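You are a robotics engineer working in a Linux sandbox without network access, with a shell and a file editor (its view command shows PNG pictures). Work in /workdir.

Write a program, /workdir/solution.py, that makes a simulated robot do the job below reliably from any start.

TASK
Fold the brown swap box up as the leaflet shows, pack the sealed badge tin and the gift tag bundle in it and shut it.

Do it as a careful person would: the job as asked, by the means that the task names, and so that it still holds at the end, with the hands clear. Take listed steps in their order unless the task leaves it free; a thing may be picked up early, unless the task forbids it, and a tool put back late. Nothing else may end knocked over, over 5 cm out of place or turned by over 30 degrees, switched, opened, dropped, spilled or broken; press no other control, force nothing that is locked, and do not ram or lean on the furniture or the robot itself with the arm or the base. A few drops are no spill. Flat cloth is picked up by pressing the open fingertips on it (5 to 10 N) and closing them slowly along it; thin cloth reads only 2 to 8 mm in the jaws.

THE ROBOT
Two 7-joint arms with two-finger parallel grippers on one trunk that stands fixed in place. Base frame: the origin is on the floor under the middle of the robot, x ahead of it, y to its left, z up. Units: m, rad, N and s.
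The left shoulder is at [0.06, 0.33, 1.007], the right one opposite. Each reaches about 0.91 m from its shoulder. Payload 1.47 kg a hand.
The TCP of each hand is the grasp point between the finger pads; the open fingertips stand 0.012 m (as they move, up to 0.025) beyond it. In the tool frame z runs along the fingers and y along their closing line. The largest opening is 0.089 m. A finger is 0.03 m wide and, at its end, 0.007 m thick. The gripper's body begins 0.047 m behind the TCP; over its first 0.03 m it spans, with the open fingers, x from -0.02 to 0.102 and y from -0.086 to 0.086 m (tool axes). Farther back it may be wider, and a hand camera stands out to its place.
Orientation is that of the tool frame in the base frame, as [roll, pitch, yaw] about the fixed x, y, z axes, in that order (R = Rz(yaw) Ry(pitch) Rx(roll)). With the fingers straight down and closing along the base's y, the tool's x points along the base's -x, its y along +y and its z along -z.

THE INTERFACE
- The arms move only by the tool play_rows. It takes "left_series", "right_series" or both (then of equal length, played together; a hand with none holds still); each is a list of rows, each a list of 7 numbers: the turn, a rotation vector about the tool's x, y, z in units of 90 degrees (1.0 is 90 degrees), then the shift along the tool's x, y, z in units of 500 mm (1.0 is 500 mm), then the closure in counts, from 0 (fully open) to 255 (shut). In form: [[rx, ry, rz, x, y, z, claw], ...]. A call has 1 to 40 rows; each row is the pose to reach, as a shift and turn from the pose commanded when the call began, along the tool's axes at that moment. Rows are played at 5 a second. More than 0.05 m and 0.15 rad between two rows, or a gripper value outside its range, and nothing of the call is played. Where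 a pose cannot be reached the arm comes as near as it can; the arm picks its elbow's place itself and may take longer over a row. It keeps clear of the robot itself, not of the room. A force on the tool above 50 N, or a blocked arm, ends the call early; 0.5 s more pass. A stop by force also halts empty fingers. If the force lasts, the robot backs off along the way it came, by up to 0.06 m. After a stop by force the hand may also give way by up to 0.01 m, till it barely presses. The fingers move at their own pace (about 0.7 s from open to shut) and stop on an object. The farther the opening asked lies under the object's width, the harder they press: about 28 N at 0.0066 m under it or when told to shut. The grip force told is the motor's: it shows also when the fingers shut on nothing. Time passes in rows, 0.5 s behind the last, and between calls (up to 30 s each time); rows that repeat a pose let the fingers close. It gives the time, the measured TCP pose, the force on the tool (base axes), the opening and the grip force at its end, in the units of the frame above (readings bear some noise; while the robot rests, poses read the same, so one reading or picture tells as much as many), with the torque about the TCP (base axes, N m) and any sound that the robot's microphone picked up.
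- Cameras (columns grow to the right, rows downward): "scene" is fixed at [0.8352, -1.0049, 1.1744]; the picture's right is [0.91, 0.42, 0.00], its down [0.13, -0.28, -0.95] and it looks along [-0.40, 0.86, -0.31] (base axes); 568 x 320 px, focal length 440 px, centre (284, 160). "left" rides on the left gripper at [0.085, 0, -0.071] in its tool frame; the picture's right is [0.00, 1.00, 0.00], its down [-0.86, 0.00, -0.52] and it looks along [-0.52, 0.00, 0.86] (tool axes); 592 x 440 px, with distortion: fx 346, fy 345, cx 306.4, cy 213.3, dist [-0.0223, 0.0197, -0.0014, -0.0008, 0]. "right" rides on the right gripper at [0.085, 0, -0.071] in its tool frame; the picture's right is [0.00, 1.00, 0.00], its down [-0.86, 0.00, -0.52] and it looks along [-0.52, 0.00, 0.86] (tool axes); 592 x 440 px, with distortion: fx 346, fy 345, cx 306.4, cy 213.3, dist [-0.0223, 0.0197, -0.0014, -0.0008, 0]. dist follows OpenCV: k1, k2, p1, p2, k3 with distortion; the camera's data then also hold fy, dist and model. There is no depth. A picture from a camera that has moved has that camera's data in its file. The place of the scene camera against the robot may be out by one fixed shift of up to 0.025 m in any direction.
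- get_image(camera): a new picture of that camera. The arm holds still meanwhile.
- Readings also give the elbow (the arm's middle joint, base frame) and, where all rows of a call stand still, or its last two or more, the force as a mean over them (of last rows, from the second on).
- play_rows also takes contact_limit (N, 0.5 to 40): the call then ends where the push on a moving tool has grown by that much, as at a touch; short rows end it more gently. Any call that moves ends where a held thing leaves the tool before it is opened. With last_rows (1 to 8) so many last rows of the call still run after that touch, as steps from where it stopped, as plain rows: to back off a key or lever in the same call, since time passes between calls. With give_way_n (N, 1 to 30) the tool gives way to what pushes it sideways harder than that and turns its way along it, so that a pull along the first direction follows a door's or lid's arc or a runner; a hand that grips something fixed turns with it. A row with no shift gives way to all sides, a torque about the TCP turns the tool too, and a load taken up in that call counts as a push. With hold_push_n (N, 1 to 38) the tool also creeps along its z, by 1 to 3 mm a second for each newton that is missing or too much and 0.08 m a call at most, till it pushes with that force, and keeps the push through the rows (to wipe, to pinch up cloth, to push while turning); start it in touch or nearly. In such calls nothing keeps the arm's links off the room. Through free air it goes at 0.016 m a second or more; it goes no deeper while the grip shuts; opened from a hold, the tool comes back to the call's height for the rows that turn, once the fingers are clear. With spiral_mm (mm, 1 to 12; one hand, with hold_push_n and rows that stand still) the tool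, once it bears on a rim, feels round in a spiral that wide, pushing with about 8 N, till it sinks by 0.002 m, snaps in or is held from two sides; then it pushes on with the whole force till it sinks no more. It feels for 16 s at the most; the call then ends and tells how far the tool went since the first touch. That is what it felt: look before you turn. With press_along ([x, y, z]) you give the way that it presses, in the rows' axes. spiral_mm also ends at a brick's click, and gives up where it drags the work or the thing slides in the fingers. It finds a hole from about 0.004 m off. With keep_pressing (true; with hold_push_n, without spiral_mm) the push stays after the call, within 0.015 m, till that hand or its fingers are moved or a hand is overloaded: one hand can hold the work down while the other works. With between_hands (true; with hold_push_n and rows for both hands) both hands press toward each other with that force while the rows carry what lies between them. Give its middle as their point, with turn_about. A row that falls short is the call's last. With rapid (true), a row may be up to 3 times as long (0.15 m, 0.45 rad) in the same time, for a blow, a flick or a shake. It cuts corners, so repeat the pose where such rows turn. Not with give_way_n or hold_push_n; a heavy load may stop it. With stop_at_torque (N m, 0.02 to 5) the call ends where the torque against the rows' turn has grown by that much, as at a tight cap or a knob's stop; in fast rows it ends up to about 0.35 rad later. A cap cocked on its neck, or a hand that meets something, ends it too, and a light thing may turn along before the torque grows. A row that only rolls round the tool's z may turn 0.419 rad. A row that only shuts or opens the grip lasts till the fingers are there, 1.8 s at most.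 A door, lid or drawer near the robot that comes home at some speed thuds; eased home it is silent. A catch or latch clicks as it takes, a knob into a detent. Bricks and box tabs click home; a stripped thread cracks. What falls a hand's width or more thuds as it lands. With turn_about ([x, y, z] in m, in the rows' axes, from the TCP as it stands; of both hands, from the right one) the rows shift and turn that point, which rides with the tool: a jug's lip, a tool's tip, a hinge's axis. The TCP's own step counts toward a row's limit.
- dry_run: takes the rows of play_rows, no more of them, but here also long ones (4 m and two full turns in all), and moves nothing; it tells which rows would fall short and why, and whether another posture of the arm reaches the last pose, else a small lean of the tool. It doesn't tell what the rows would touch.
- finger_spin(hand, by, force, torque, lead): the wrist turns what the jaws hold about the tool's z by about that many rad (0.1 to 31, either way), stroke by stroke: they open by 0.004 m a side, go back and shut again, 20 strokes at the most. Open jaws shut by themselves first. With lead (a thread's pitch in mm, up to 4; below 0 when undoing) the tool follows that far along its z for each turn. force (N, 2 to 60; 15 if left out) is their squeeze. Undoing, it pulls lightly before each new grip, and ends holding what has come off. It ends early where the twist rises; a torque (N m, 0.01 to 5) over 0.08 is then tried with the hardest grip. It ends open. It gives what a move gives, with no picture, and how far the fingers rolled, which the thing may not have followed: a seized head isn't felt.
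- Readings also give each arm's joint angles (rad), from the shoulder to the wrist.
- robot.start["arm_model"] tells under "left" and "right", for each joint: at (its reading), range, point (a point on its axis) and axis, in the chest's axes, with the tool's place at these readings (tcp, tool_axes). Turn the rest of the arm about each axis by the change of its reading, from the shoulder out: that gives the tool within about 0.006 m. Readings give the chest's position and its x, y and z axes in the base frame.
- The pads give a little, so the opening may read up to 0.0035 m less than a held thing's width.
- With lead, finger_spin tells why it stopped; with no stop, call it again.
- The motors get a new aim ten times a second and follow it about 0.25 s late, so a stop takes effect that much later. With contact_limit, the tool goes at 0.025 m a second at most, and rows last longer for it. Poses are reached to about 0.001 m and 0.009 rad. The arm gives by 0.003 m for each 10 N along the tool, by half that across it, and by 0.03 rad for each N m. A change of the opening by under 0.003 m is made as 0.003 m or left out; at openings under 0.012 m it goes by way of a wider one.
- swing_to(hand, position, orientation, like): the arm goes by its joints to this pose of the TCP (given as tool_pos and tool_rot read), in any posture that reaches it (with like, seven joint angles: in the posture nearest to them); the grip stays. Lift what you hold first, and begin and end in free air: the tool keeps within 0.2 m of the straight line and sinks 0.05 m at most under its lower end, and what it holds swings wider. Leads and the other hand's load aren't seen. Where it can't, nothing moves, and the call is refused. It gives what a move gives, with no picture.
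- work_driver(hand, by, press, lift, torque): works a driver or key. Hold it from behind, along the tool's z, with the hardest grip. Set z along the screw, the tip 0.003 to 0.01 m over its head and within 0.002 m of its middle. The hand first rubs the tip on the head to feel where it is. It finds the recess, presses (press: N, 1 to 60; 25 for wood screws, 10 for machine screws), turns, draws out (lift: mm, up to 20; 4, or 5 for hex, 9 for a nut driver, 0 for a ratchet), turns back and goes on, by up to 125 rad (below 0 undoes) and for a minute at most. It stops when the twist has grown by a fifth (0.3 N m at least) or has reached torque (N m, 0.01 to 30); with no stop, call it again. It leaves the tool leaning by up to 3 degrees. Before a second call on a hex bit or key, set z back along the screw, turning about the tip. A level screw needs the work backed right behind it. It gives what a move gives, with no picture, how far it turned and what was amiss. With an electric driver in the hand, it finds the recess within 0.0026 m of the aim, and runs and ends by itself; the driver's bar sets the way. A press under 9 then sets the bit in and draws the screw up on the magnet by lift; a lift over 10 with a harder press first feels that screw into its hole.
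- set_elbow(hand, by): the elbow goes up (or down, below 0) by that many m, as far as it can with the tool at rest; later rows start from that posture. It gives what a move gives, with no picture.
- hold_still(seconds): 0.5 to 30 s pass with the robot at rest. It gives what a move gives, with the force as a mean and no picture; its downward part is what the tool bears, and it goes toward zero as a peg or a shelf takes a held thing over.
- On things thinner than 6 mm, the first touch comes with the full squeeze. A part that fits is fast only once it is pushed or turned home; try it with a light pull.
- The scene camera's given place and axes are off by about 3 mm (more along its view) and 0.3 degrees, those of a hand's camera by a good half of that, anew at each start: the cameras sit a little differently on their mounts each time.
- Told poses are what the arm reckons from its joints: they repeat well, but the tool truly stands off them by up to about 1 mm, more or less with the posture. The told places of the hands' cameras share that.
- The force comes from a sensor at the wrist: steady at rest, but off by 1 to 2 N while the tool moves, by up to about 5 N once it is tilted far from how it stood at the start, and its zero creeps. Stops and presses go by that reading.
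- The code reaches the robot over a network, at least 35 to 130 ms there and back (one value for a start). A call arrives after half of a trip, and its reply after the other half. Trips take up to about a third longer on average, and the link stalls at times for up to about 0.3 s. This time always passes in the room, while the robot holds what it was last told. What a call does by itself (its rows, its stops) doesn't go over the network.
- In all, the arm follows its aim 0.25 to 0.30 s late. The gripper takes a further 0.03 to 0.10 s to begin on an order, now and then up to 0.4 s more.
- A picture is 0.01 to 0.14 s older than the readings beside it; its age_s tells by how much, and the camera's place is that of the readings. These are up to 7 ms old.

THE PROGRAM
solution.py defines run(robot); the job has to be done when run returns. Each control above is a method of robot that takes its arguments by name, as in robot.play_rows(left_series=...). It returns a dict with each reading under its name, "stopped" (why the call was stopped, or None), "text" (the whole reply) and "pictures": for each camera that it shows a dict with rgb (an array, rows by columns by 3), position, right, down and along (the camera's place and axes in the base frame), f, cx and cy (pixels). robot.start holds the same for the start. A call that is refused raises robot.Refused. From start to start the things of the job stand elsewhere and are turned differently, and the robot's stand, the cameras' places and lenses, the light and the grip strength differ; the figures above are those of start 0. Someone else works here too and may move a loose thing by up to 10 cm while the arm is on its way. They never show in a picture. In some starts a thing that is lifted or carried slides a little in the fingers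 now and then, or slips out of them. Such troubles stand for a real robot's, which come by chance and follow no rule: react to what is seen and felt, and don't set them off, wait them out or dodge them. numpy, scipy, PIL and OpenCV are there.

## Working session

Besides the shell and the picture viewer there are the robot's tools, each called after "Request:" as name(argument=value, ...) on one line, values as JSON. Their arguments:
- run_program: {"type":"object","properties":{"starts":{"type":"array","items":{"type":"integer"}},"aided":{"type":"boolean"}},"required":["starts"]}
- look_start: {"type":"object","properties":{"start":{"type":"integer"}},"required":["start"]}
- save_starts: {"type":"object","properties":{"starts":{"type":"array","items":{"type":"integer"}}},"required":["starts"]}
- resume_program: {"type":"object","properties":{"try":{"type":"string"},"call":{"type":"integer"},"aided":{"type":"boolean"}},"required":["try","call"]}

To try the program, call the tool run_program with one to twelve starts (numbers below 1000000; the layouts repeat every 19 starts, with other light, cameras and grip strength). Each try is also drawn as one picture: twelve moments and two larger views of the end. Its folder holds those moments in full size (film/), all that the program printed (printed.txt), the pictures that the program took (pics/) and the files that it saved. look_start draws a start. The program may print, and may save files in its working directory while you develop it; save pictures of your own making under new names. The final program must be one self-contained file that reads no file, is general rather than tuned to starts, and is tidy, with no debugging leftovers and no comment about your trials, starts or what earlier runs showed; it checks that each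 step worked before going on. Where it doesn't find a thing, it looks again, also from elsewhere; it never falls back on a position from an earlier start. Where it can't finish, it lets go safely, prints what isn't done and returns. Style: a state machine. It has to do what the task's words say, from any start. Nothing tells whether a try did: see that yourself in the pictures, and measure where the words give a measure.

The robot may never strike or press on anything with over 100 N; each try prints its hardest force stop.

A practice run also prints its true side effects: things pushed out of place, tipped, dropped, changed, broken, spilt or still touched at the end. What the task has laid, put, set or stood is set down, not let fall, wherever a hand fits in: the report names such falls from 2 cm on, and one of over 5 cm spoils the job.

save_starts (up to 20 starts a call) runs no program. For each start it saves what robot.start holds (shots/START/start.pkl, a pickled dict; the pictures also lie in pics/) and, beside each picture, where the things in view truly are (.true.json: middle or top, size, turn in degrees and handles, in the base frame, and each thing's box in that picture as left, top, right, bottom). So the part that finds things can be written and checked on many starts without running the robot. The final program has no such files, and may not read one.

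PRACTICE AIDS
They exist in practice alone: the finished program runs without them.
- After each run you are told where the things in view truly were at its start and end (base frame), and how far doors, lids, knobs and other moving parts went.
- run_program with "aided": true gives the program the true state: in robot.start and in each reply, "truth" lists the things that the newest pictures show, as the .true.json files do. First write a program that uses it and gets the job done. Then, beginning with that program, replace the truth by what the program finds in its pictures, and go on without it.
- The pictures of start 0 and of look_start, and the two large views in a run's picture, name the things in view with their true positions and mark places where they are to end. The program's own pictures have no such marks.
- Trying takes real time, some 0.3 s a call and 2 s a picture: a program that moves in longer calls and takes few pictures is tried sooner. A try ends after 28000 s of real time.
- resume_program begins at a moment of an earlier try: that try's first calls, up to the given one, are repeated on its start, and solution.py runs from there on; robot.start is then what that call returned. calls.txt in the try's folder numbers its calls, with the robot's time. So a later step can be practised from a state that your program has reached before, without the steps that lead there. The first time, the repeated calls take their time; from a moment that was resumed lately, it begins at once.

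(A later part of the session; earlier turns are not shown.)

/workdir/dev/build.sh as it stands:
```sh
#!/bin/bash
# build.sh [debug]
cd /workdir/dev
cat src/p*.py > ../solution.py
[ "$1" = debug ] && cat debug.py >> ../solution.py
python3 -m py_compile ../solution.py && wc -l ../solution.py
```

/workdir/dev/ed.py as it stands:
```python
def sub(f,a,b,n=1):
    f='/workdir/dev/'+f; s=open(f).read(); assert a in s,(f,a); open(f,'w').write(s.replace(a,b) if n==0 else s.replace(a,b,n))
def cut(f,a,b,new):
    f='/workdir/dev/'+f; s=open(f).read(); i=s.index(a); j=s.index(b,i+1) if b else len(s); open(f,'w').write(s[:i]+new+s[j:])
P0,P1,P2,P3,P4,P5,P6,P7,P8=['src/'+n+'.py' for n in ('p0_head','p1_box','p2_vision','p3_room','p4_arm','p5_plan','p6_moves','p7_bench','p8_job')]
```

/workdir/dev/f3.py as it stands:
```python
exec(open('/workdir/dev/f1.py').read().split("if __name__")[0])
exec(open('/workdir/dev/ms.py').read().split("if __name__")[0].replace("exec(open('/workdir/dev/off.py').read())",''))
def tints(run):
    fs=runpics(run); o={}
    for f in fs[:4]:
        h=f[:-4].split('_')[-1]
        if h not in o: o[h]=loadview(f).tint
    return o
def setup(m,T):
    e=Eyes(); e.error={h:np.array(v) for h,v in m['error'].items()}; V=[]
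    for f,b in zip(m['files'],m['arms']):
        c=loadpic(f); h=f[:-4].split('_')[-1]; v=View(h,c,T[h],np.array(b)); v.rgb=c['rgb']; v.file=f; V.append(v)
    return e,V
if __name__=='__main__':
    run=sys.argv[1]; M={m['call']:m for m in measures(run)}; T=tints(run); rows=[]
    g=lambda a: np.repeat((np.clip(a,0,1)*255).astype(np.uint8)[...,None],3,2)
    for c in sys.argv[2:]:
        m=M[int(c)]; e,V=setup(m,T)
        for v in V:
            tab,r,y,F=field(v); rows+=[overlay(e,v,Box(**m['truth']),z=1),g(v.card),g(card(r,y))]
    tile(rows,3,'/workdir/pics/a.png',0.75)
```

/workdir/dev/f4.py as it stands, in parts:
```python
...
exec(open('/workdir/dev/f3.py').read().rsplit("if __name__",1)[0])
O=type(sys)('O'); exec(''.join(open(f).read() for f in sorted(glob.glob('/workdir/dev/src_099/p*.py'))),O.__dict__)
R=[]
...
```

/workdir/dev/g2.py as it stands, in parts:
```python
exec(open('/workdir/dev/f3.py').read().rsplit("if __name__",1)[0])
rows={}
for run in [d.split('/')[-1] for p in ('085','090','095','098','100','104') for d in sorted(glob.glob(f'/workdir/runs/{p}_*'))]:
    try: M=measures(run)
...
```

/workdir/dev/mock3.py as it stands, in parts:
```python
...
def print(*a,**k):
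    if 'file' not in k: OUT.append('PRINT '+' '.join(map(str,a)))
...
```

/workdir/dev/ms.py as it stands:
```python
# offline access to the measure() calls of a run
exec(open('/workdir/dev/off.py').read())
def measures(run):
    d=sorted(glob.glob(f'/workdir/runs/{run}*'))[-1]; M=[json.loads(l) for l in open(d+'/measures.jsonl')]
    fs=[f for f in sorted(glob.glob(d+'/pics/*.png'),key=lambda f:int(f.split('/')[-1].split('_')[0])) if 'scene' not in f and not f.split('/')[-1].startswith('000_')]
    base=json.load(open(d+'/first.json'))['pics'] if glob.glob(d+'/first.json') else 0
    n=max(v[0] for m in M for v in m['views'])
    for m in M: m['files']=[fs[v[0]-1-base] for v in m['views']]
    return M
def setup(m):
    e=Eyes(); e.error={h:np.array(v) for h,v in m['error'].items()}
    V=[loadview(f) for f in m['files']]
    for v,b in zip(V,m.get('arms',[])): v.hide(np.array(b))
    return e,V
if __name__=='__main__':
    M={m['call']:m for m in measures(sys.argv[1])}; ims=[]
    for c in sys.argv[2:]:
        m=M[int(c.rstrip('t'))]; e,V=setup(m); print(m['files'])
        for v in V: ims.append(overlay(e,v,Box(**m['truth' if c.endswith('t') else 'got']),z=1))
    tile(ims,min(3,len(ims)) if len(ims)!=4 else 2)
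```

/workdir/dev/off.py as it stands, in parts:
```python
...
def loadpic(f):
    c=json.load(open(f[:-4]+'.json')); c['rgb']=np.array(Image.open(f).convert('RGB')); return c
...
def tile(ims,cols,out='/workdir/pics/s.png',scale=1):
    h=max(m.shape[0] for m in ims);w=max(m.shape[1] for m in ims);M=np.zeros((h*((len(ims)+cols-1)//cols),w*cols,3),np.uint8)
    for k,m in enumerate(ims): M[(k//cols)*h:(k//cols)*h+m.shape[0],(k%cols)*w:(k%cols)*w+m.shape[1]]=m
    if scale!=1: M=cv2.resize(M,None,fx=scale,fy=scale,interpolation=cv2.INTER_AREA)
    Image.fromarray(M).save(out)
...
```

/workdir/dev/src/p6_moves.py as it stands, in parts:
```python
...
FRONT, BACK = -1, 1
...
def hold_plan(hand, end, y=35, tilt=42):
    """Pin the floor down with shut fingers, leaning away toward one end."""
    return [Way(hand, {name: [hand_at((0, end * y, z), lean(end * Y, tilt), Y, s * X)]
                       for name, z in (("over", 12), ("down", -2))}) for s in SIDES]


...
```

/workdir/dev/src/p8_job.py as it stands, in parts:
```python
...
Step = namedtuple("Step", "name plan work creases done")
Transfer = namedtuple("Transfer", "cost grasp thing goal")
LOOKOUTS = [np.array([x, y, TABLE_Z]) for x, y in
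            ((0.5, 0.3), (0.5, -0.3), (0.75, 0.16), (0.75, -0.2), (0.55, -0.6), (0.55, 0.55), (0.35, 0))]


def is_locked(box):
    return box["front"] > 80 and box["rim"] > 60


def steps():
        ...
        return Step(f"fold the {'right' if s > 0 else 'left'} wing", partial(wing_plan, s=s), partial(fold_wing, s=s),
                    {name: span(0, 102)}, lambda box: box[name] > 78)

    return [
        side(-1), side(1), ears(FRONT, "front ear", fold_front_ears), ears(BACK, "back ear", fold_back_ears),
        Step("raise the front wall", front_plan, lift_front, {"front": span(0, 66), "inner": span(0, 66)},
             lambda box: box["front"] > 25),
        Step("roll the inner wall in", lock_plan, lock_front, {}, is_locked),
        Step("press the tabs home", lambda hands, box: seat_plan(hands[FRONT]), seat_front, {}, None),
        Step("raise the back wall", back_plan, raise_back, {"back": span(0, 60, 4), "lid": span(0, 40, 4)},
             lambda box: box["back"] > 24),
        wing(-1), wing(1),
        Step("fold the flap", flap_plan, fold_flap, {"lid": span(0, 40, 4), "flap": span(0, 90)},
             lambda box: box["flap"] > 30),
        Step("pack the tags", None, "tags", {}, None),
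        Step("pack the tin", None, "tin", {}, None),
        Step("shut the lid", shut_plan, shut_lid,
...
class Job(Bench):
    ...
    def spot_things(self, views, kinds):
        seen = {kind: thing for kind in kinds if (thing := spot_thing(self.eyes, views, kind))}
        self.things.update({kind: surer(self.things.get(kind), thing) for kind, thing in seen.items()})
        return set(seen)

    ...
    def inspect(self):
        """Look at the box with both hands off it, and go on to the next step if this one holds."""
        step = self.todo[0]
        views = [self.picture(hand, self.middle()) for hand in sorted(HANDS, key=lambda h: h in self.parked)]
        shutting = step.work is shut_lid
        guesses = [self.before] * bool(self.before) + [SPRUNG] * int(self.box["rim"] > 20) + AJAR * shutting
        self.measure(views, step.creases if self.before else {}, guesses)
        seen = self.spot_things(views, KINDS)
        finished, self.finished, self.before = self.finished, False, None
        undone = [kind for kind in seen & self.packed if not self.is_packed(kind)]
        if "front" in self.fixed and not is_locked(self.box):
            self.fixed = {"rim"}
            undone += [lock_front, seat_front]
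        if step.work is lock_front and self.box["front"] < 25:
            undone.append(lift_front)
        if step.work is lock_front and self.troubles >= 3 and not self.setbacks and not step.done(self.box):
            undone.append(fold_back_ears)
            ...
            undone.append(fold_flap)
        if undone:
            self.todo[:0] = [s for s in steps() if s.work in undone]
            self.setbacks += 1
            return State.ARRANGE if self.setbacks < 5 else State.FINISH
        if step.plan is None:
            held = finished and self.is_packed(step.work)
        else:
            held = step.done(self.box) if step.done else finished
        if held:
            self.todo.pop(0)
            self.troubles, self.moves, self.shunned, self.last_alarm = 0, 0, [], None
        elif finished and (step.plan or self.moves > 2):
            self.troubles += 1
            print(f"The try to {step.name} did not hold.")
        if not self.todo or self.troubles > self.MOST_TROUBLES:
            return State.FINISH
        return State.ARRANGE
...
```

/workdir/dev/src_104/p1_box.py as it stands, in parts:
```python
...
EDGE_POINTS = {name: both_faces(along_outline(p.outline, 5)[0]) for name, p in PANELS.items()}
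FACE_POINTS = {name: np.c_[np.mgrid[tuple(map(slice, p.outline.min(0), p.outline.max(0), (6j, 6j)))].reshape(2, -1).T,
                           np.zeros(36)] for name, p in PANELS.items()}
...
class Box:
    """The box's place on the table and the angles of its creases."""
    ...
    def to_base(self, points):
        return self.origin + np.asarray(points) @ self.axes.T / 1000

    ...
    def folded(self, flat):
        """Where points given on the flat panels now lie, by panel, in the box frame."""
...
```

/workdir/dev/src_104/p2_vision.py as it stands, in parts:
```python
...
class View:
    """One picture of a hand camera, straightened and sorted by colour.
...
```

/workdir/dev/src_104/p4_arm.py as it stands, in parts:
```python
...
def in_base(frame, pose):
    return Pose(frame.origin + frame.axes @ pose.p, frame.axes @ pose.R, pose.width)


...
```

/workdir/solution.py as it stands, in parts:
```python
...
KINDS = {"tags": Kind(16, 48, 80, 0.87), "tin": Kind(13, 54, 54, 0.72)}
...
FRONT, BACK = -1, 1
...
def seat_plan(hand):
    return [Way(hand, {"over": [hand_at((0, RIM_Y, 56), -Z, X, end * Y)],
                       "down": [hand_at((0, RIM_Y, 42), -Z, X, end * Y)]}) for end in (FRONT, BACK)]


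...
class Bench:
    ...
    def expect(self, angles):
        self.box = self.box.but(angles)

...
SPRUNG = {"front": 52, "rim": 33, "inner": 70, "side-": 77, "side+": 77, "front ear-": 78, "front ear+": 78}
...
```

Request:
resume_program(try="104_start120", call=366, aided=true)

```text
start 120: the program ran to its end; ended at 1325 s after 236 calls; force stops 0; side effects: none; picture: runs/105_start120/film.png
truly, at the start (base frame, m): brown swap box middle [0.553, -0.165, 0.737], turned -148.0 degrees; sealed badge tin middle [0.821, -0.133, 0.743], turned -95.0 degrees; brown swap box inside top [0.554, -0.166, 0.738], turned -148.0 degrees; gift tag bundle middle [0.563, 0.135, 0.743], turned 98.0 degrees; brown swap box right back ear middle [0.521, -0.299, 0.737], turned to 0.0 degrees (shut 90.0, open 0.0); brown swap box right side middle [0.47, -0.216, 0.737], turned to -0.0 degrees (shut 90.0, open 0.0); brown swap box right lid wing middle [0.581, -0.376, 0.737], turned to 0.0 degrees (shut 90.0, open 0.0); brown swap box back wall middle [0.605, -0.248, 0.737], turned to 0.0 degrees (shut 90.0, open 0.0); brown swap box right front ear middle [0.417, -0.131, 0.737], turned to -0.0 degrees (shut 90.0, open 0.0); brown swap box lid middle [0.654, -0.327, 0.737], turned to 0.0 degrees (shut 90.0, open 0.0); tape measure case middle [0.354, -0.099, 0.771], turned -30.0 degrees; brown swap box front wall middle [0.501, -0.081, 0.737], turned to -0.2 degrees (shut 90.0, open 0.0); brown swap box inner wall middle [0.475, -0.039, 0.737], turned to 0.0 degrees (shut 90.0, open 0.0); brown swap box wall top middle [0.488, -0.06, 0.737], turned to -0.0 degrees (shut 90.0, open 0.0); brown swap box left back ear middle [0.688, -0.196, 0.737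], turned to 0.0 degrees (shut 90.0, open 0.0); brown swap box left front ear middle [0.584, -0.028, 0.737], turned to -0.0 degrees (shut 90.0, open 0.0)
truly, at the end (base frame, m): brown swap box middle [0.554, -0.269, 0.737], turned -168.0 degrees; sealed badge tin middle [0.821, -0.133, 0.743], turned -95.0 degrees; brown swap box inside top [0.554, -0.271, 0.738], turned -168.0 degrees; gift tag bundle middle [0.563, 0.135, 0.743], turned 98.0 degrees; brown swap box right lid wing middle [0.507, -0.477, 0.737], turned to 0.1 degrees (shut 90.0, open 0.0); brown swap box right back ear middle [0.492, -0.382, 0.757], turned to -1.3 degrees (shut 90.0, open 0.0)
truly, parts that move: brown swap box right back ear turns from 90 (shut) to 0 (open) degrees: 0 at the start, -11.5 to 0.1 on the way, -1.3 at the end; brown swap box right side turns from 90 (shut) to 0 (open) degrees: -0 at the start, -0 to 140.6 on the way, 71.1 at the end; brown swap box right lid wing turns from 90 (shut) to 0 (open) degrees: 0 at the start, 0 to 0.1 on the way, 0.1 at the end; brown swap box back wall turns from 90 (shut) to 0 (open) degrees: 0 at the start, -0.1 to 0.1 on the way, -0 at the end; brown swap box right front ear turns from 90 (shut) to 0 (open) degrees: -0 at the start, -11.5 to 87.8 on the way, 83 at the end; brown swap box lid turns from 90 (shut) to 0 (open) degrees: 0 at the start, -0.1 to 0.1 on the way, 0 at the end; brown swap box front wall turns from 90 (shut) to 0 (open) degrees: -0.2 at the start, -0.2 to 54.9 on the way, 40.6 at the end; brown swap box inner wall turns from 90 (shut) to 0 (open) degrees: 0 at the start, 0 to 63.3 on the way, 29.8 at the end
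Trying to fold the back ears in: the box is not where it was
Trying to roll the inner wall in: the box does not look as it should
Trying to roll the inner wall in: the box has shifted under the hand that holds it
Trying to roll the inner wall in: the box does not look as it should
Trying to roll the inner wall in: the box has shifted under the hand that holds it
Trying to roll the inner wall in: the box does not look as it should
Trying to roll the inner wall in: the box has shifted under the hand that holds it
Trying to roll the inner wall in: the box does not look as it should
Trying to roll the inner wall in: the box has shifted under the hand that holds it
Not done: roll the inner wall in; press the tabs home; raise the back wall; fold the left wing; fold the right
```

```bash
cd /workdir/dev; head -50 ../runs/105_start120/log.txt | cut -c1-200
```

```text
[373]   see l55+r56 m=0.90 err(-1.2,-1.3,-0.8) S+ 92/71 BE- 91/72 BE+ 90/-1 FW 30/41 WT 24/0 IW 20/29
[373] == fold the back ears in  t=816
[374]     via left [0.29 0.09 1.06] direct cost 41 -> 2 
[378]    agreement 0.07
Trying to fold the back ears in: the box is not where it was
[378] == recover 
[384]   see l58+r59 m=0.92 err(-1.4,-1.2,-0.9) S+ 92/71 BE- 70/72 BE+ 90/-1 FW 31/41 WT 24/0 IW 18/29
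[384] == roll the inner wall in  t=841
[388]     r down [0, 0, 2] S-=90 FE-=86 BE-=76 off(3,2,-2)
[389]     press 10 dz -9.3 Fz 4 off(5,2,-1)
[391]   see l61 m=0.78 err(-1.6,-1.6,-1.2) S- 79/71 S+ 92/71 BE- 90/70 BE+ 90/-1 FW 28/40 WT 24/0 IW 20/29
[396]     l raise [0, -1, 0] S-=71 FE-=82 BE-=70 off(-2,-58,-1)
[397]     l bend [0, 0, 0] off(0,-77,-0)
[398]     l leave [-1, -1, 0] off(0,-77,-0)
[402]   see l62 m=-0.66 err(0.5,-76.8,-0.2) S- 79/71 S+ 92/71 BE- 90/70 BE+ 90/-1 FW 51/41 WT 24/0
Trying to roll the inner wall in: the box does not look as it should
[402] == recover off(0,-77,-0)
[411]   see l63+r64 m=0.92 err(1.3,-1.5,-0.5) BE+ 90/-1 WT 24/0 IW 14/29
[411]   slide (0.552,-0.274,190) -> (0.510,-0.110,187)
[414]    agreement 0.76
[417]     r grip [0, 0, 0] S-=75
[418]     pinch 2.8 
[428]   see r66+l67 m=0.96 err(1.6,-1.3,-0.1) BE+ 90/-1 WT 24/0 IW 9/29
[428] == roll the inner wall in  t=948
[431]    agreement 0.93
[433]     r down [0, 0, 1] S-=90 FE-=86 BE-=75 off(6,1,-1)
[434]     press 10 dz -9.2 Fz 6 off(9,2,-1)
[436]   see l69 m=0.83 err(0.8,-0.9,-0.6) S+ 92/71 BE- 90/71 BE+ 90/-1 WT 24/0 IW 13/29
[441]     l raise [-1, -1, 0] S-=71 FE-=82 BE-=71 off(1,-57,-1)
[442]     l bend [-1, -1, 0] off(3,-77,0)
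[443]     l leave [-1, -1, 0] off(3,-77,0)
[447]   see l70 m=0.70 err(-1.4,-56.5,0.4) S+ 92/71 FE- 89/81 BE- 90/71 BE+ 90/-1 FW 93/41 WT 24/0
Trying to roll the inner wall in: the box has shifted under the hand that holds it
[447] == recover off(-1,-56,0)
[457]   see l71+r72 m=0.95 err(1.3,-1.2,-0.2) BE+ 90/-1 WT 24/0 IW 9/29
[457] == roll the inner wall in  t=1011
[459]    agreement 0.89
[461]     r down [0, 0, 2] S-=90 FE-=86 BE-=76 off(6,1,-1)
[462]     press 10 dz -9.8 Fz 4 off(9,1,-0)
[464]   see l74 m=-0.56 err(9.3,1.6,-0.3) S- 92/72 S+ 92/71 BE- 90/71 BE+ 90/-1 WT 24/0 IW 9/29
Trying to roll the inner wall in: the box does not look as it should
[464] == recover S-=72 FE-=82 BE-=71 off(9,2,-0)
[473]   see l75+r76 m=0.92 err(0.0,-1.2,-0.6) S+ 93/71 BE- 89/69 BE+ 90/-1 WT 24/0 IW 13/29
[473] == roll the inner wall in  t=1043
[477]     r down [0, 0, 2] S-=89 FE-=84 off(3,1,-1)
[478]     press 10 dz -11.4 Fz 0 S-=72 FE-=82 off(5,2,-1)
[480]   see l78 m=0.80 err(-1.2,-1.7,-1.0) S+ 93/71 BE- 90/70 BE+ 90/-1 FW 31/39 WT 24/0 IW 16/29
[485]     l raise [-1, 0, 0] off(-2,-58,-1)
[486]     l bend [-1, 0, 0] off(-1,-77,-0)
[487]     l leave [-1, 0, 0] off(-1,-77,-0)
```

```bash
cd /workdir/dev; ls ../runs/105_start120/pics | grep png | tr '\n' ' '; cat > g3.py <<'E'
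exec(open('/workdir/dev/f3.py').read().rsplit("if __name__",1)[0])
O=type(sys)('O'); exec(''.join(open(f).read() for f in sorted(glob.glob('/workdir/dev/src_099/p*.py'))),O.__dict__)
T=tints('104_start120'); print(T); ims=[]
g=lambda a: np.repeat((np.clip(a,0,1)*255).astype(np.uint8)[...,None],3,2)
for f in sys.argv[1:]:
    f='/workdir/runs/'+f; h=f[:-4].split('_')[-1]; c=loadpic(f); v=View(h,c,T[h],np.zeros((2,4))); o=O.View(h,c,T[h]); print(v.tint)
    ims+=[c['rgb'],g(o.card),g(v.card)]
tile(ims,3,'/workdir/pics/a.png',0.7)
E
python3 - <<'E'
import json
for l in open('/workdir/runs/104_start120/measures.jsonl'):
    m=json.loads(l)
    if 170<m['call']<200: print(m['call'],m['files'])
E
```

```text
419_left.png 422_right.png 428_left.png 431_left.png 434_right.png 436_right.png 441_left.png 453_left.png 459_left.png 462_right.png 466_right.png 477_right.png 480_left.png 483_right.png 488_left.png 500_left.png 507_left.png 510_right.png 512_right.png 518_left.png 524_left.png 527_right.png 529_right.png 534_left.png 546_left.png 552_left.png 556_right.png 559_right.png 570_right.png 574_left.png 578_right.png 583_left.png 589_left.png 592_right.png 594_right.png 599_left.png 611_left.png 617_left.png 620_right.png 622_right.png 627_left.png 633_left.png 637_right.png 639_right.png 644_left.png 655_left.png Traceback (most recent call last):
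  File "<stdin>", line 4, in <module>
KeyError: 'files'
```

```bash
cd /workdir/dev; python3 g3.py 105_start120/pics/428_left.png 104_start120/pics/218_left.png 105_start120/pics/466_right.png
```

```text
{'left': (np.float32(0.3120227), np.float32(0.21021461)), 'right': (np.float32(0.27932024), np.float32(0.15996695))}
(np.float32(0.2958758), np.float32(0.26098013))
(np.float32(0.324975), np.float32(0.22617865))
(np.float32(0.2815523), np.float32(0.16759539))
```

View /workdir/pics/a.png

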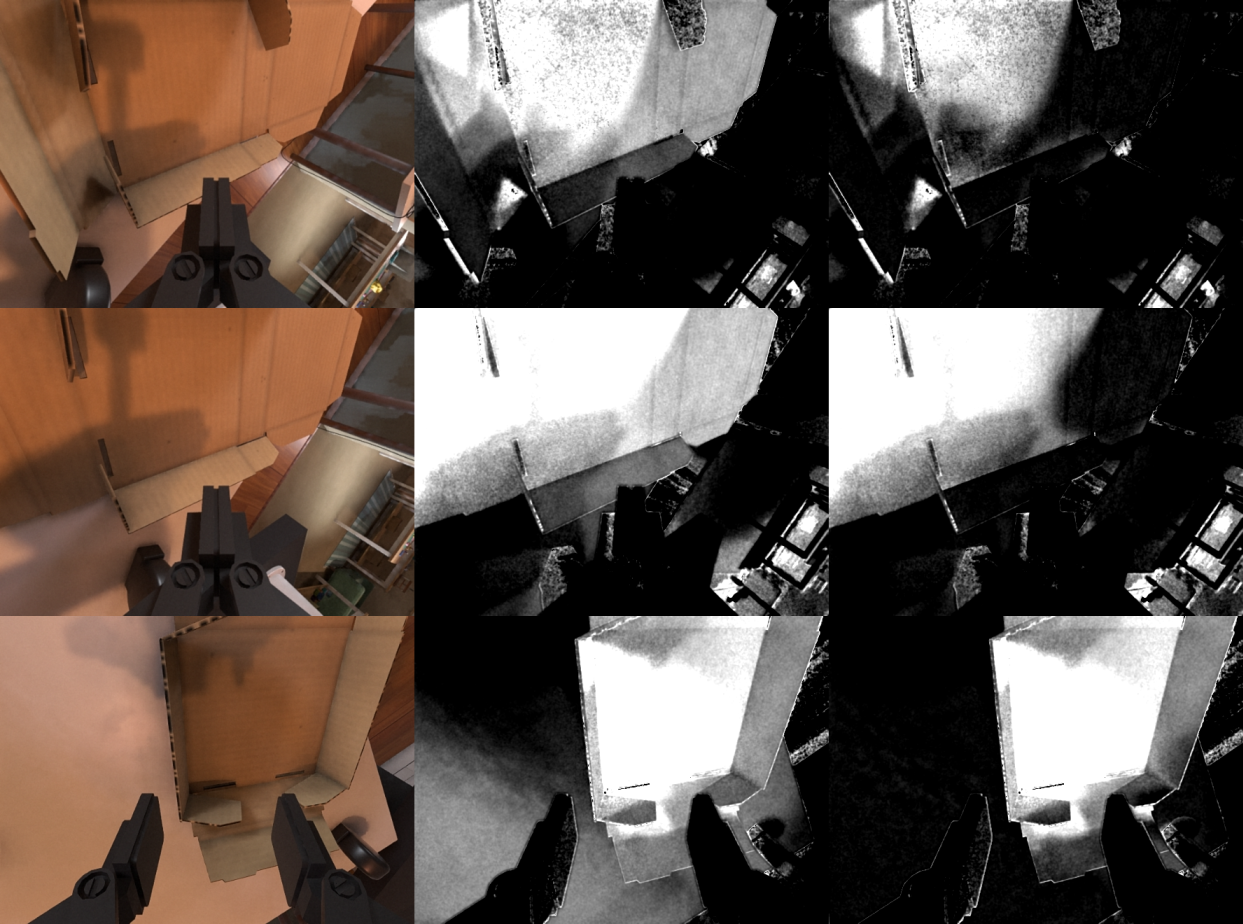

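```bash
cd /workdir/dev; grep -h agreement ../runs/104_start2*/log.txt | awk '{print $NF}' | sort | tr '\n' ' '; echo; grep -h agreement ../runs/09[58]_start*/log.txt | awk '{print $NF}' | sort | tr '\n' ' '; grep -n "\.card\b" src/*.py; grep -n "def view" -A14 src/p4_arm.py
```

```text
0.84 0.88 0.88 0.90 0.90 0.91 0.91 0.92 0.92 0.92 0.92 
0.68 0.81 0.85 0.85 0.88 0.89 0.89 0.89 0.90 0.90 0.90 0.91 0.91 0.92 0.92 src/p2_vision.py:39:        self.card = np.clip(yellow / 0.26, 0, 1) * (1 - rusty)
src/p2_vision.py:75:        return np.where(self.hidden, 0, np.clip((self.card - 0.27) / 0.2, -1, 1))
src/p2_vision.py:196:        return (view.card[band] > 0.3).mean() if band.sum() > 2000 else 1.0
src/p2_vision.py:212:        profile = view.sample(view.card, line)
162:    def view(self, hand):
163-        picture = self.call("get_image", camera=hand)["pictures"][hand]
164-        view = View(hand, picture, self.tints.get(hand), arm_balls(other(hand), [self.pose(other(hand))])[0])
165-        self.tints.setdefault(hand, view.tint)
166-        return view
167-
168-    def sweep(self, hand, a, b):
169-        """The poses that a hand passes as the arm's joints turn evenly from one pose to another."""
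170-        model = self.robot.start["arm_model"][hand]
171-        turns = np.linspace(*(posture(hand, pose.p, pose.R)[0] for pose in (a, b)), 20) - np.degrees(model["at"])
172-        p, R = np.array(model["tcp"]), np.transpose(model["tool_axes"])
173-        for point, axis, angles in zip(model["point"][::-1], model["axis"][::-1], turns.T[::-1]):
174-            spin = turn(unit(axis), angles)
175-            p, R = point + dot(spin, (p - point)[..., None, :]), spin @ R
176-        return [Pose(*place, a.width) for place in zip(p + self.robot.start["chest position"], R)]
```

```bash
cd /workdir/dev; python3 - <<'E'
from ed import *
sub(P8,'''        Step("press the tabs home", lambda hands, box: seat_plan(hands[FRONT]), seat_front, {}, None),''',
'''        Step("press the tabs home", lambda hands, box: seat_plan(hands[FRONT]), seat_front, {}, is_locked),''')
sub(P8,'''Transfer = namedtuple("Transfer", "cost grasp thing goal")
''','''Transfer = namedtuple("Transfer", "cost grasp thing goal")
# These do no harm when repeated and hardly show in a picture, so they count only once they have run to their end.
REPEATABLE = (fold_front_ears, fold_back_ears, seat_front)
''')
sub(P8,'''            held = step.done(self.box) if step.done else finished
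''','''            held = step.done(self.box) and (finished or step.work not in REPEATABLE)
''')
sub(P8,'''        seen = self.spot_things(views, KINDS)
        finished, self.finished''','''        if not is_locked(self.box):
            self.expect({name: min(self.box[name], SPRUNG[name]) for name in ("side-", "side+")})
        seen = self.spot_things(views, KINDS)
        finished, self.finished''')
E
sed -n '/def inspect/,/def recover/p' src/p8_job.py; awk 'length>120' src/*.py; ./build.sh; python3 -m pyflakes ../solution.py 2>/dev/null; cat mock2.py | head -40
```

```text
    def inspect(self):
        """Look at the box with both hands off it, and go on to the next step if this one holds."""
        step = self.todo[0]
        views = [self.picture(hand, self.middle()) for hand in sorted(HANDS, key=lambda h: h in self.parked)]
        shutting = step.work is shut_lid
        guesses = [self.before] * bool(self.before) + [SPRUNG] * int(self.box["rim"] > 20) + AJAR * shutting
        self.measure(views, step.creases if self.before else {}, guesses)
        if not is_locked(self.box):
            self.expect({name: min(self.box[name], SPRUNG[name]) for name in ("side-", "side+")})
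        seen = self.spot_things(views, KINDS)
        finished, self.finished, self.before = self.finished, False, None
        undone = [kind for kind in seen & self.packed if not self.is_packed(kind)]
        if "front" in self.fixed and not is_locked(self.box):
            self.fixed = {"rim"}
            undone += [lock_front, seat_front]
        if step.work is lock_front and self.box["front"] < 25:
            undone.append(lift_front)
        if step.work is lock_front and self.troubles >= 3 and not self.setbacks and not step.done(self.box):
            undone.append(fold_back_ears)
        if shutting and self.box["flap"] < 30 and not step.done(self.box):
            undone.append(fold_flap)
        if undone:
            self.todo[:0] = [s for s in steps() if s.work in undone]
            self.setbacks += 1
            return State.ARRANGE if self.setbacks < 5 else State.FINISH
        if step.plan is None:
            held = finished and self.is_packed(step.work)
        else:
            held = step.done(self.box) and (finished or step.work not in REPEATABLE)
        if held:
            self.todo.pop(0)
            self.troubles, self.moves, self.shunned, self.last_alarm = 0, 0, [], None
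        elif finished and (step.plan or self.moves > 2):
            self.troubles += 1
            print(f"The try to {step.name} did not hold.")
        if not self.todo or self.troubles > self.MOST_TROUBLES:
            return State.FINISH
        return State.ARRANGE

    def recover(self):
2393 ../solution.py
# kinematic dry run from a run's room.pkl and job_14.pkl: mock2.py [old] RUN...
import sys,os
exec(open('/workdir/dev/off.py').read()); exec(open('/workdir/dev/debug.py').read())
Rot=Rotation; exec(open('/workdir/dev/kin.py').read())
s_=open('/workdir/dev/mock.py').read(); exec(s_[s_.index('np.set_print'):s_.index('for run_ in')])
args=sys.argv[1:]
if args[0]=='old': BALL_RADII[10]=0.0; args=args[1:]
OUT=[]
def log(*a):
    t=' '.join(map(str,a))
    if any(w in t for w in('cost','==','transfer','SWING','slide (','drag (')): OUT.append(t)
class V: index=0; call=0; hand='left'
@patch(Rig,'swing')
def _(old,self,hand,pose):
    a=self.aim[hand]; old(self,hand,pose)
    q=np.radians(np.linspace(posture(hand,a.p,a.R)[0],posture(hand,pose.p,pose.R)[0],25))
    p,R,_,_=ARMS[hand].fk(q)
    b=arm_balls(hand,[Pose(x,y,a.width) for x,y in zip(p,R)])[:,:16]
    c=D.job.planner.room.clearance(b[...,:3])-b[...,3]
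    i,j=np.unravel_index(c.argmin(),c.shape)
    SW.append((hand,p,R,b))
    if c.min()<0.005 and c.min()<min(c[0].min(),c[-1].min())-0.003 and b[i,j,0]>0.35: log(f'   SWING {hand} {a.p.round(2)}->{pose.p.round(2)} c={c.min()*1000:.0f} t={i} ball {j} at {b[i,j,:3].round(2)}')
for run_ in args:
    k=int(run_.split('start')[1]); os.makedirs('/tmp/mock%d'%os.getpid(),exist_ok=True); os.chdir('/tmp/mock%d'%os.getpid())
    Rig.view=lambda self,hand: V; Bench.measure=lambda *a: None; Eyes.agreement=lambda *a: 1; Bench.pinch=lambda self,h,*a: self.rig.grip(h,0)
    Job.sight=lambda self,h,t,z: t._replace(origin=np.r_[t.origin[:2],z]); Job.spot_things=lambda *a: set()
    m=Mock(k%19); ARMS={h:Arm(m.start,h) for h in HANDS}; RESUME=(run_,14); OUT.clear(); SW=[]
    aim=pickle.load(open(f'/workdir/runs/{run_}/job_14.pkl','rb'))['aim']
    for h in HANDS: m.r[h+'_tool_pos']=aim[h][0]; m.r[h+'_tool_rot']=Rotation.from_matrix(aim[h][1]).as_euler('xyz')
    m.start=m.r; D.calls=0; t=time.time(); run(m)
    _print('#########',run_,k%19,'cpu',round(time.time()-t),'moves',sum('slide (' in o or 'drag (' in o for o in OUT))
    last=''
    for o in OUT:
        if o.startswith('=='): last=o[3:o.find('t=')]
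        elif os.environ.get('ALL') or 'slide (' not in o and 'drag (' not in o: _print('  ',last[:22],o.strip())
    sys.stdout.flush()
```

```bash
cd /workdir/dev; cat > g4.py <<'E'
exec(open('/workdir/dev/off.py').read())
hands={FRONT:'left',BACK:'right'}
for name,st in (('raised',{'front':44,'rim':3,'inner':30}),('rim',{'front':51,'rim':24,'inner':33}),('sprung',SPRUNG)):
    box=Box(0.52,-0.14,180,**{'side-':66,'side+':66,'front ear-':82,'front ear+':82,'back ear-':78,'back ear+':78,**st})
    pts=np.vstack(box.folded({n:np.vstack([EDGE_POINTS[n],FACE_POINTS[n]]) for n in ('front','rim','inner')})); pts=box.to_base(pts)
    for w in hold_plan('left',FRONT,25,36):
        for leg in ('over','down'):
            p=in_base(box,w.legs[leg][0]); L=(pts-p.p)@p.R*1000
            m=L[:,2]<-47; f=~m&(L[:,2]<25)
            print(name,leg,'pts behind -47: min|y|',np.abs(L[m&(L[:,0]>-30)&(L[:,0]<102),1]).min().round(),'z range',L[:,2].min().round(), 'beside fingers min|y|',np.abs(L[f,1]).min().round() if f.any() else None)
E
python3 g4.py; grep -n "BALL" src/p5_plan.py src/p4_arm.py | head
```

```text
raised over pts behind -47: min|y| 38.0 z range -87.0 beside fingers min|y| 46.0
raised down pts behind -47: min|y| 30.0 z range -99.0 beside fingers min|y| 38.0
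raised over pts behind -47: min|y| 38.0 z range -87.0 beside fingers min|y| 46.0
raised down pts behind -47: min|y| 30.0 z range -99.0 beside fingers min|y| 38.0
rim over pts behind -47: min|y| 12.0 z range -74.0 beside fingers min|y| 46.0
rim down pts behind -47: min|y| 4.0 z range -85.0 beside fingers min|y| 38.0
rim over pts behind -47: min|y| 12.0 z range -74.0 beside fingers min|y| 46.0
rim down pts behind -47: min|y| 4.0 z range -85.0 beside fingers min|y| 38.0
sprung over pts behind -47: min|y| 43.0 z range -48.0 beside fingers min|y| 3.0
sprung down pts behind -47: min|y| 0.0 z range -59.0 beside fingers min|y| 38.0
sprung over pts behind -47: min|y| 43.0 z range -48.0 beside fingers min|y| 3.0
sprung down pts behind -47: min|y| 0.0 z range -59.0 beside fingers min|y| 38.0
src/p5_plan.py:60:    return centres[centres[..., 2] - BALL_RADII < TABLE_Z + 0.045]
src/p5_plan.py:90:                 "table": excess(BALL_RADII + TABLE_Z - centres[..., 2], -0.008, 0.004)[..., FINGER_BALLS:],
src/p5_plan.py:91:                 "trunk": excess(BALL_RADII + 0.2 - centres[..., 0], 0, 0.01) * (centres[..., 2] < 0.9)}
src/p5_plan.py:96:            terms["room"] = excess(np.minimum(BALL_RADII - self.room.clearance(centres), 0.03), -0.015, 0.007)
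src/p5_plan.py:98:            gap = (norm(centres[..., None, :] - obstacles[:, :3]) - obstacles[:, 3]).min(-1) - BALL_RADII
src/p4_arm.py:103:BALL_RADII = np.array([14, 14, 16, 16, 18, 18, 28, 28, 24, 20, 27, 40, 40, 44, 48, 60, 50, 52, 55, 65, 60, 65]) / 1000
src/p4_arm.py:104:FINGER_BALLS = 6
src/p4_arm.py:125:    return np.concatenate([centres, np.broadcast_to(BALL_RADII[:, None], (*centres.shape[:2], 1))], -1)
src/p4_arm.py:131:    return (np.sqrt(np.abs(squares)) - BALL_RADII - BALL_RADII[:, None]).min((-1, -2))
```

```bash
cd /workdir/dev; python3 - <<'E'
from ed import *
sub(P8,'''        if step.work is lock_front and self.troubles >= 3 and not self.setbacks and not step.done(self.box):
            undone.append(fold_back_ears)
''','')
E
diff -r src_104 src; timeout 400 python3 mock2.py 104_start120 2>&1 | tail -15; ./build.sh; cmp <(cat src/p*.py) ../solution.py && echo clean; rm -rf src_106; cp -r src src_106
```

```text
diff -r src_104/p6_moves.py src/p6_moves.py
88,89c88
< def ear_plan(hand, box, s, end, first, top):
<     side = box[sided("side", s)] if box[sided("side", s)] > 45 else 68
---
> def ear_plan(hand, s, end, side, first, top):
95,96c94,97
<     top = 170 if end == FRONT else 158
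<     return held(hold_plan(hands[-end], -end, 25, 36), *(ear_plan(hands[end], box, s, end, -20, top) for s in SIDES))
---
>     """A free side springs back, the more so once its front ear is in; a steeper one has been misread."""
>     steepest, top = (74, 170) if end == FRONT else (67, 158)
>     return held(hold_plan(hands[-end], -end, 25, 36),
>                 *(ear_plan(hands[end], s, end, np.clip(box[sided("side", s)], 60, steepest), -20, top) for s in SIDES))
249c250
<                 *(ear_plan(hands[BACK], box, s, BACK, 50, 177) for s in SIDES))
---
>                 *(ear_plan(hands[BACK], s, BACK, 88, 50, 177) for s in SIDES))
diff -r src_104/p7_bench.py src/p7_bench.py
256c256
< def fold_ears(bench, plan, end):
---
> def fold_ears(bench, plan, name):
261,263c261
<         name = sided("front ear" if end == FRONT else "back ear", s)
<         if bench.box[name] < 60:
<             sweep_ear(bench, way, {name: 80})
---
>         sweep_ear(bench, way, {sided(name, s): 80, sided("side", s): 65})
264a263,265
> 
> 
> fold_front_ears, fold_back_ears = (partial(fold_ears, name=name) for name in ("front ear", "back ear"))
diff -r src_104/p8_job.py src/p8_job.py
6a7,8
> # These do no harm when repeated and hardly show in a picture, so they count only once they have run to their end.
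> REPEATABLE = (fold_front_ears, fold_back_ears, seat_front)
22c24
<     def ears(end, name):
---
>     def ears(end, name, work):
24c26
<         return Step(f"fold the {name}s in", partial(ears_plan, end=end), partial(fold_ears, end=end),
---
>         return Step(f"fold the {name}s in", partial(ears_plan, end=end), work,
33c35
<         side(-1), side(1), ears(FRONT, "front ear"), ears(BACK, "back ear"),
---
>         side(-1), side(1), ears(FRONT, "front ear", fold_front_ears), ears(BACK, "back ear", fold_back_ears),
37c39
<         Step("press the tabs home", lambda hands, box: seat_plan(hands[FRONT]), seat_front, {}, None),
---
>         Step("press the tabs home", lambda hands, box: seat_plan(hands[FRONT]), seat_front, {}, is_locked),
236a239,240
>         if not is_locked(self.box):
>             self.expect({name: min(self.box[name], SPRUNG[name]) for name in ("side-", "side+")})
254c258
<             held = step.done(self.box) if step.done else finished
---
>             held = step.done(self.box) and (finished or step.work not in REPEATABLE)
Traceback (most recent call last):
  File "/workdir/dev/mock2.py", line 28, in <module>
    aim=pickle.load(open(f'/workdir/runs/{run_}/job_14.pkl','rb'))['aim']
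                    ~~~~^^^^^^^^^^^^^^^^^^^^^^^^^^^^^^^^^^^^^^^^^
FileNotFoundError: [Errno 2] No such file or directory: '/workdir/runs/104_start120/job_14.pkl'
2391 ../solution.py
clean
```

```bash
cd /workdir/dev; ls ../runs/104_*/job_14.pkl; r=$(ls ../runs/104_*/job_14.pkl | head -1 | cut -d/ -f3); timeout 400 python3 mock2.py $r 2>&1 | tail -15; cmp <(cat src/p*.py) ../solution.py && echo clean
```

```text
../runs/104_start202/job_14.pkl
../runs/104_start212/job_14.pkl
../runs/104_start248/job_14.pkl
../runs/104_start252/job_14.pkl
The box is folded, packed and shut.
######### 104_start202 12 cpu 73 moves 3
    transfer tags right tilt 30 cost 8.4 [0.495 0.32 ] 352 -> [ 0.635 -0.25 ] 0 (0s)  |
   pack the tags   transfer tags right tilt 0 cost 0.1 [ 0.635 -0.25 ] 0 -> [0.529 0.12 ] 381 (0s)  |
   pack the tin   transfer tin left tilt -12 cost 0.9 [0.754 0.081] 95 -> [0.583 0.143] 471 (1s)  |
clean
```

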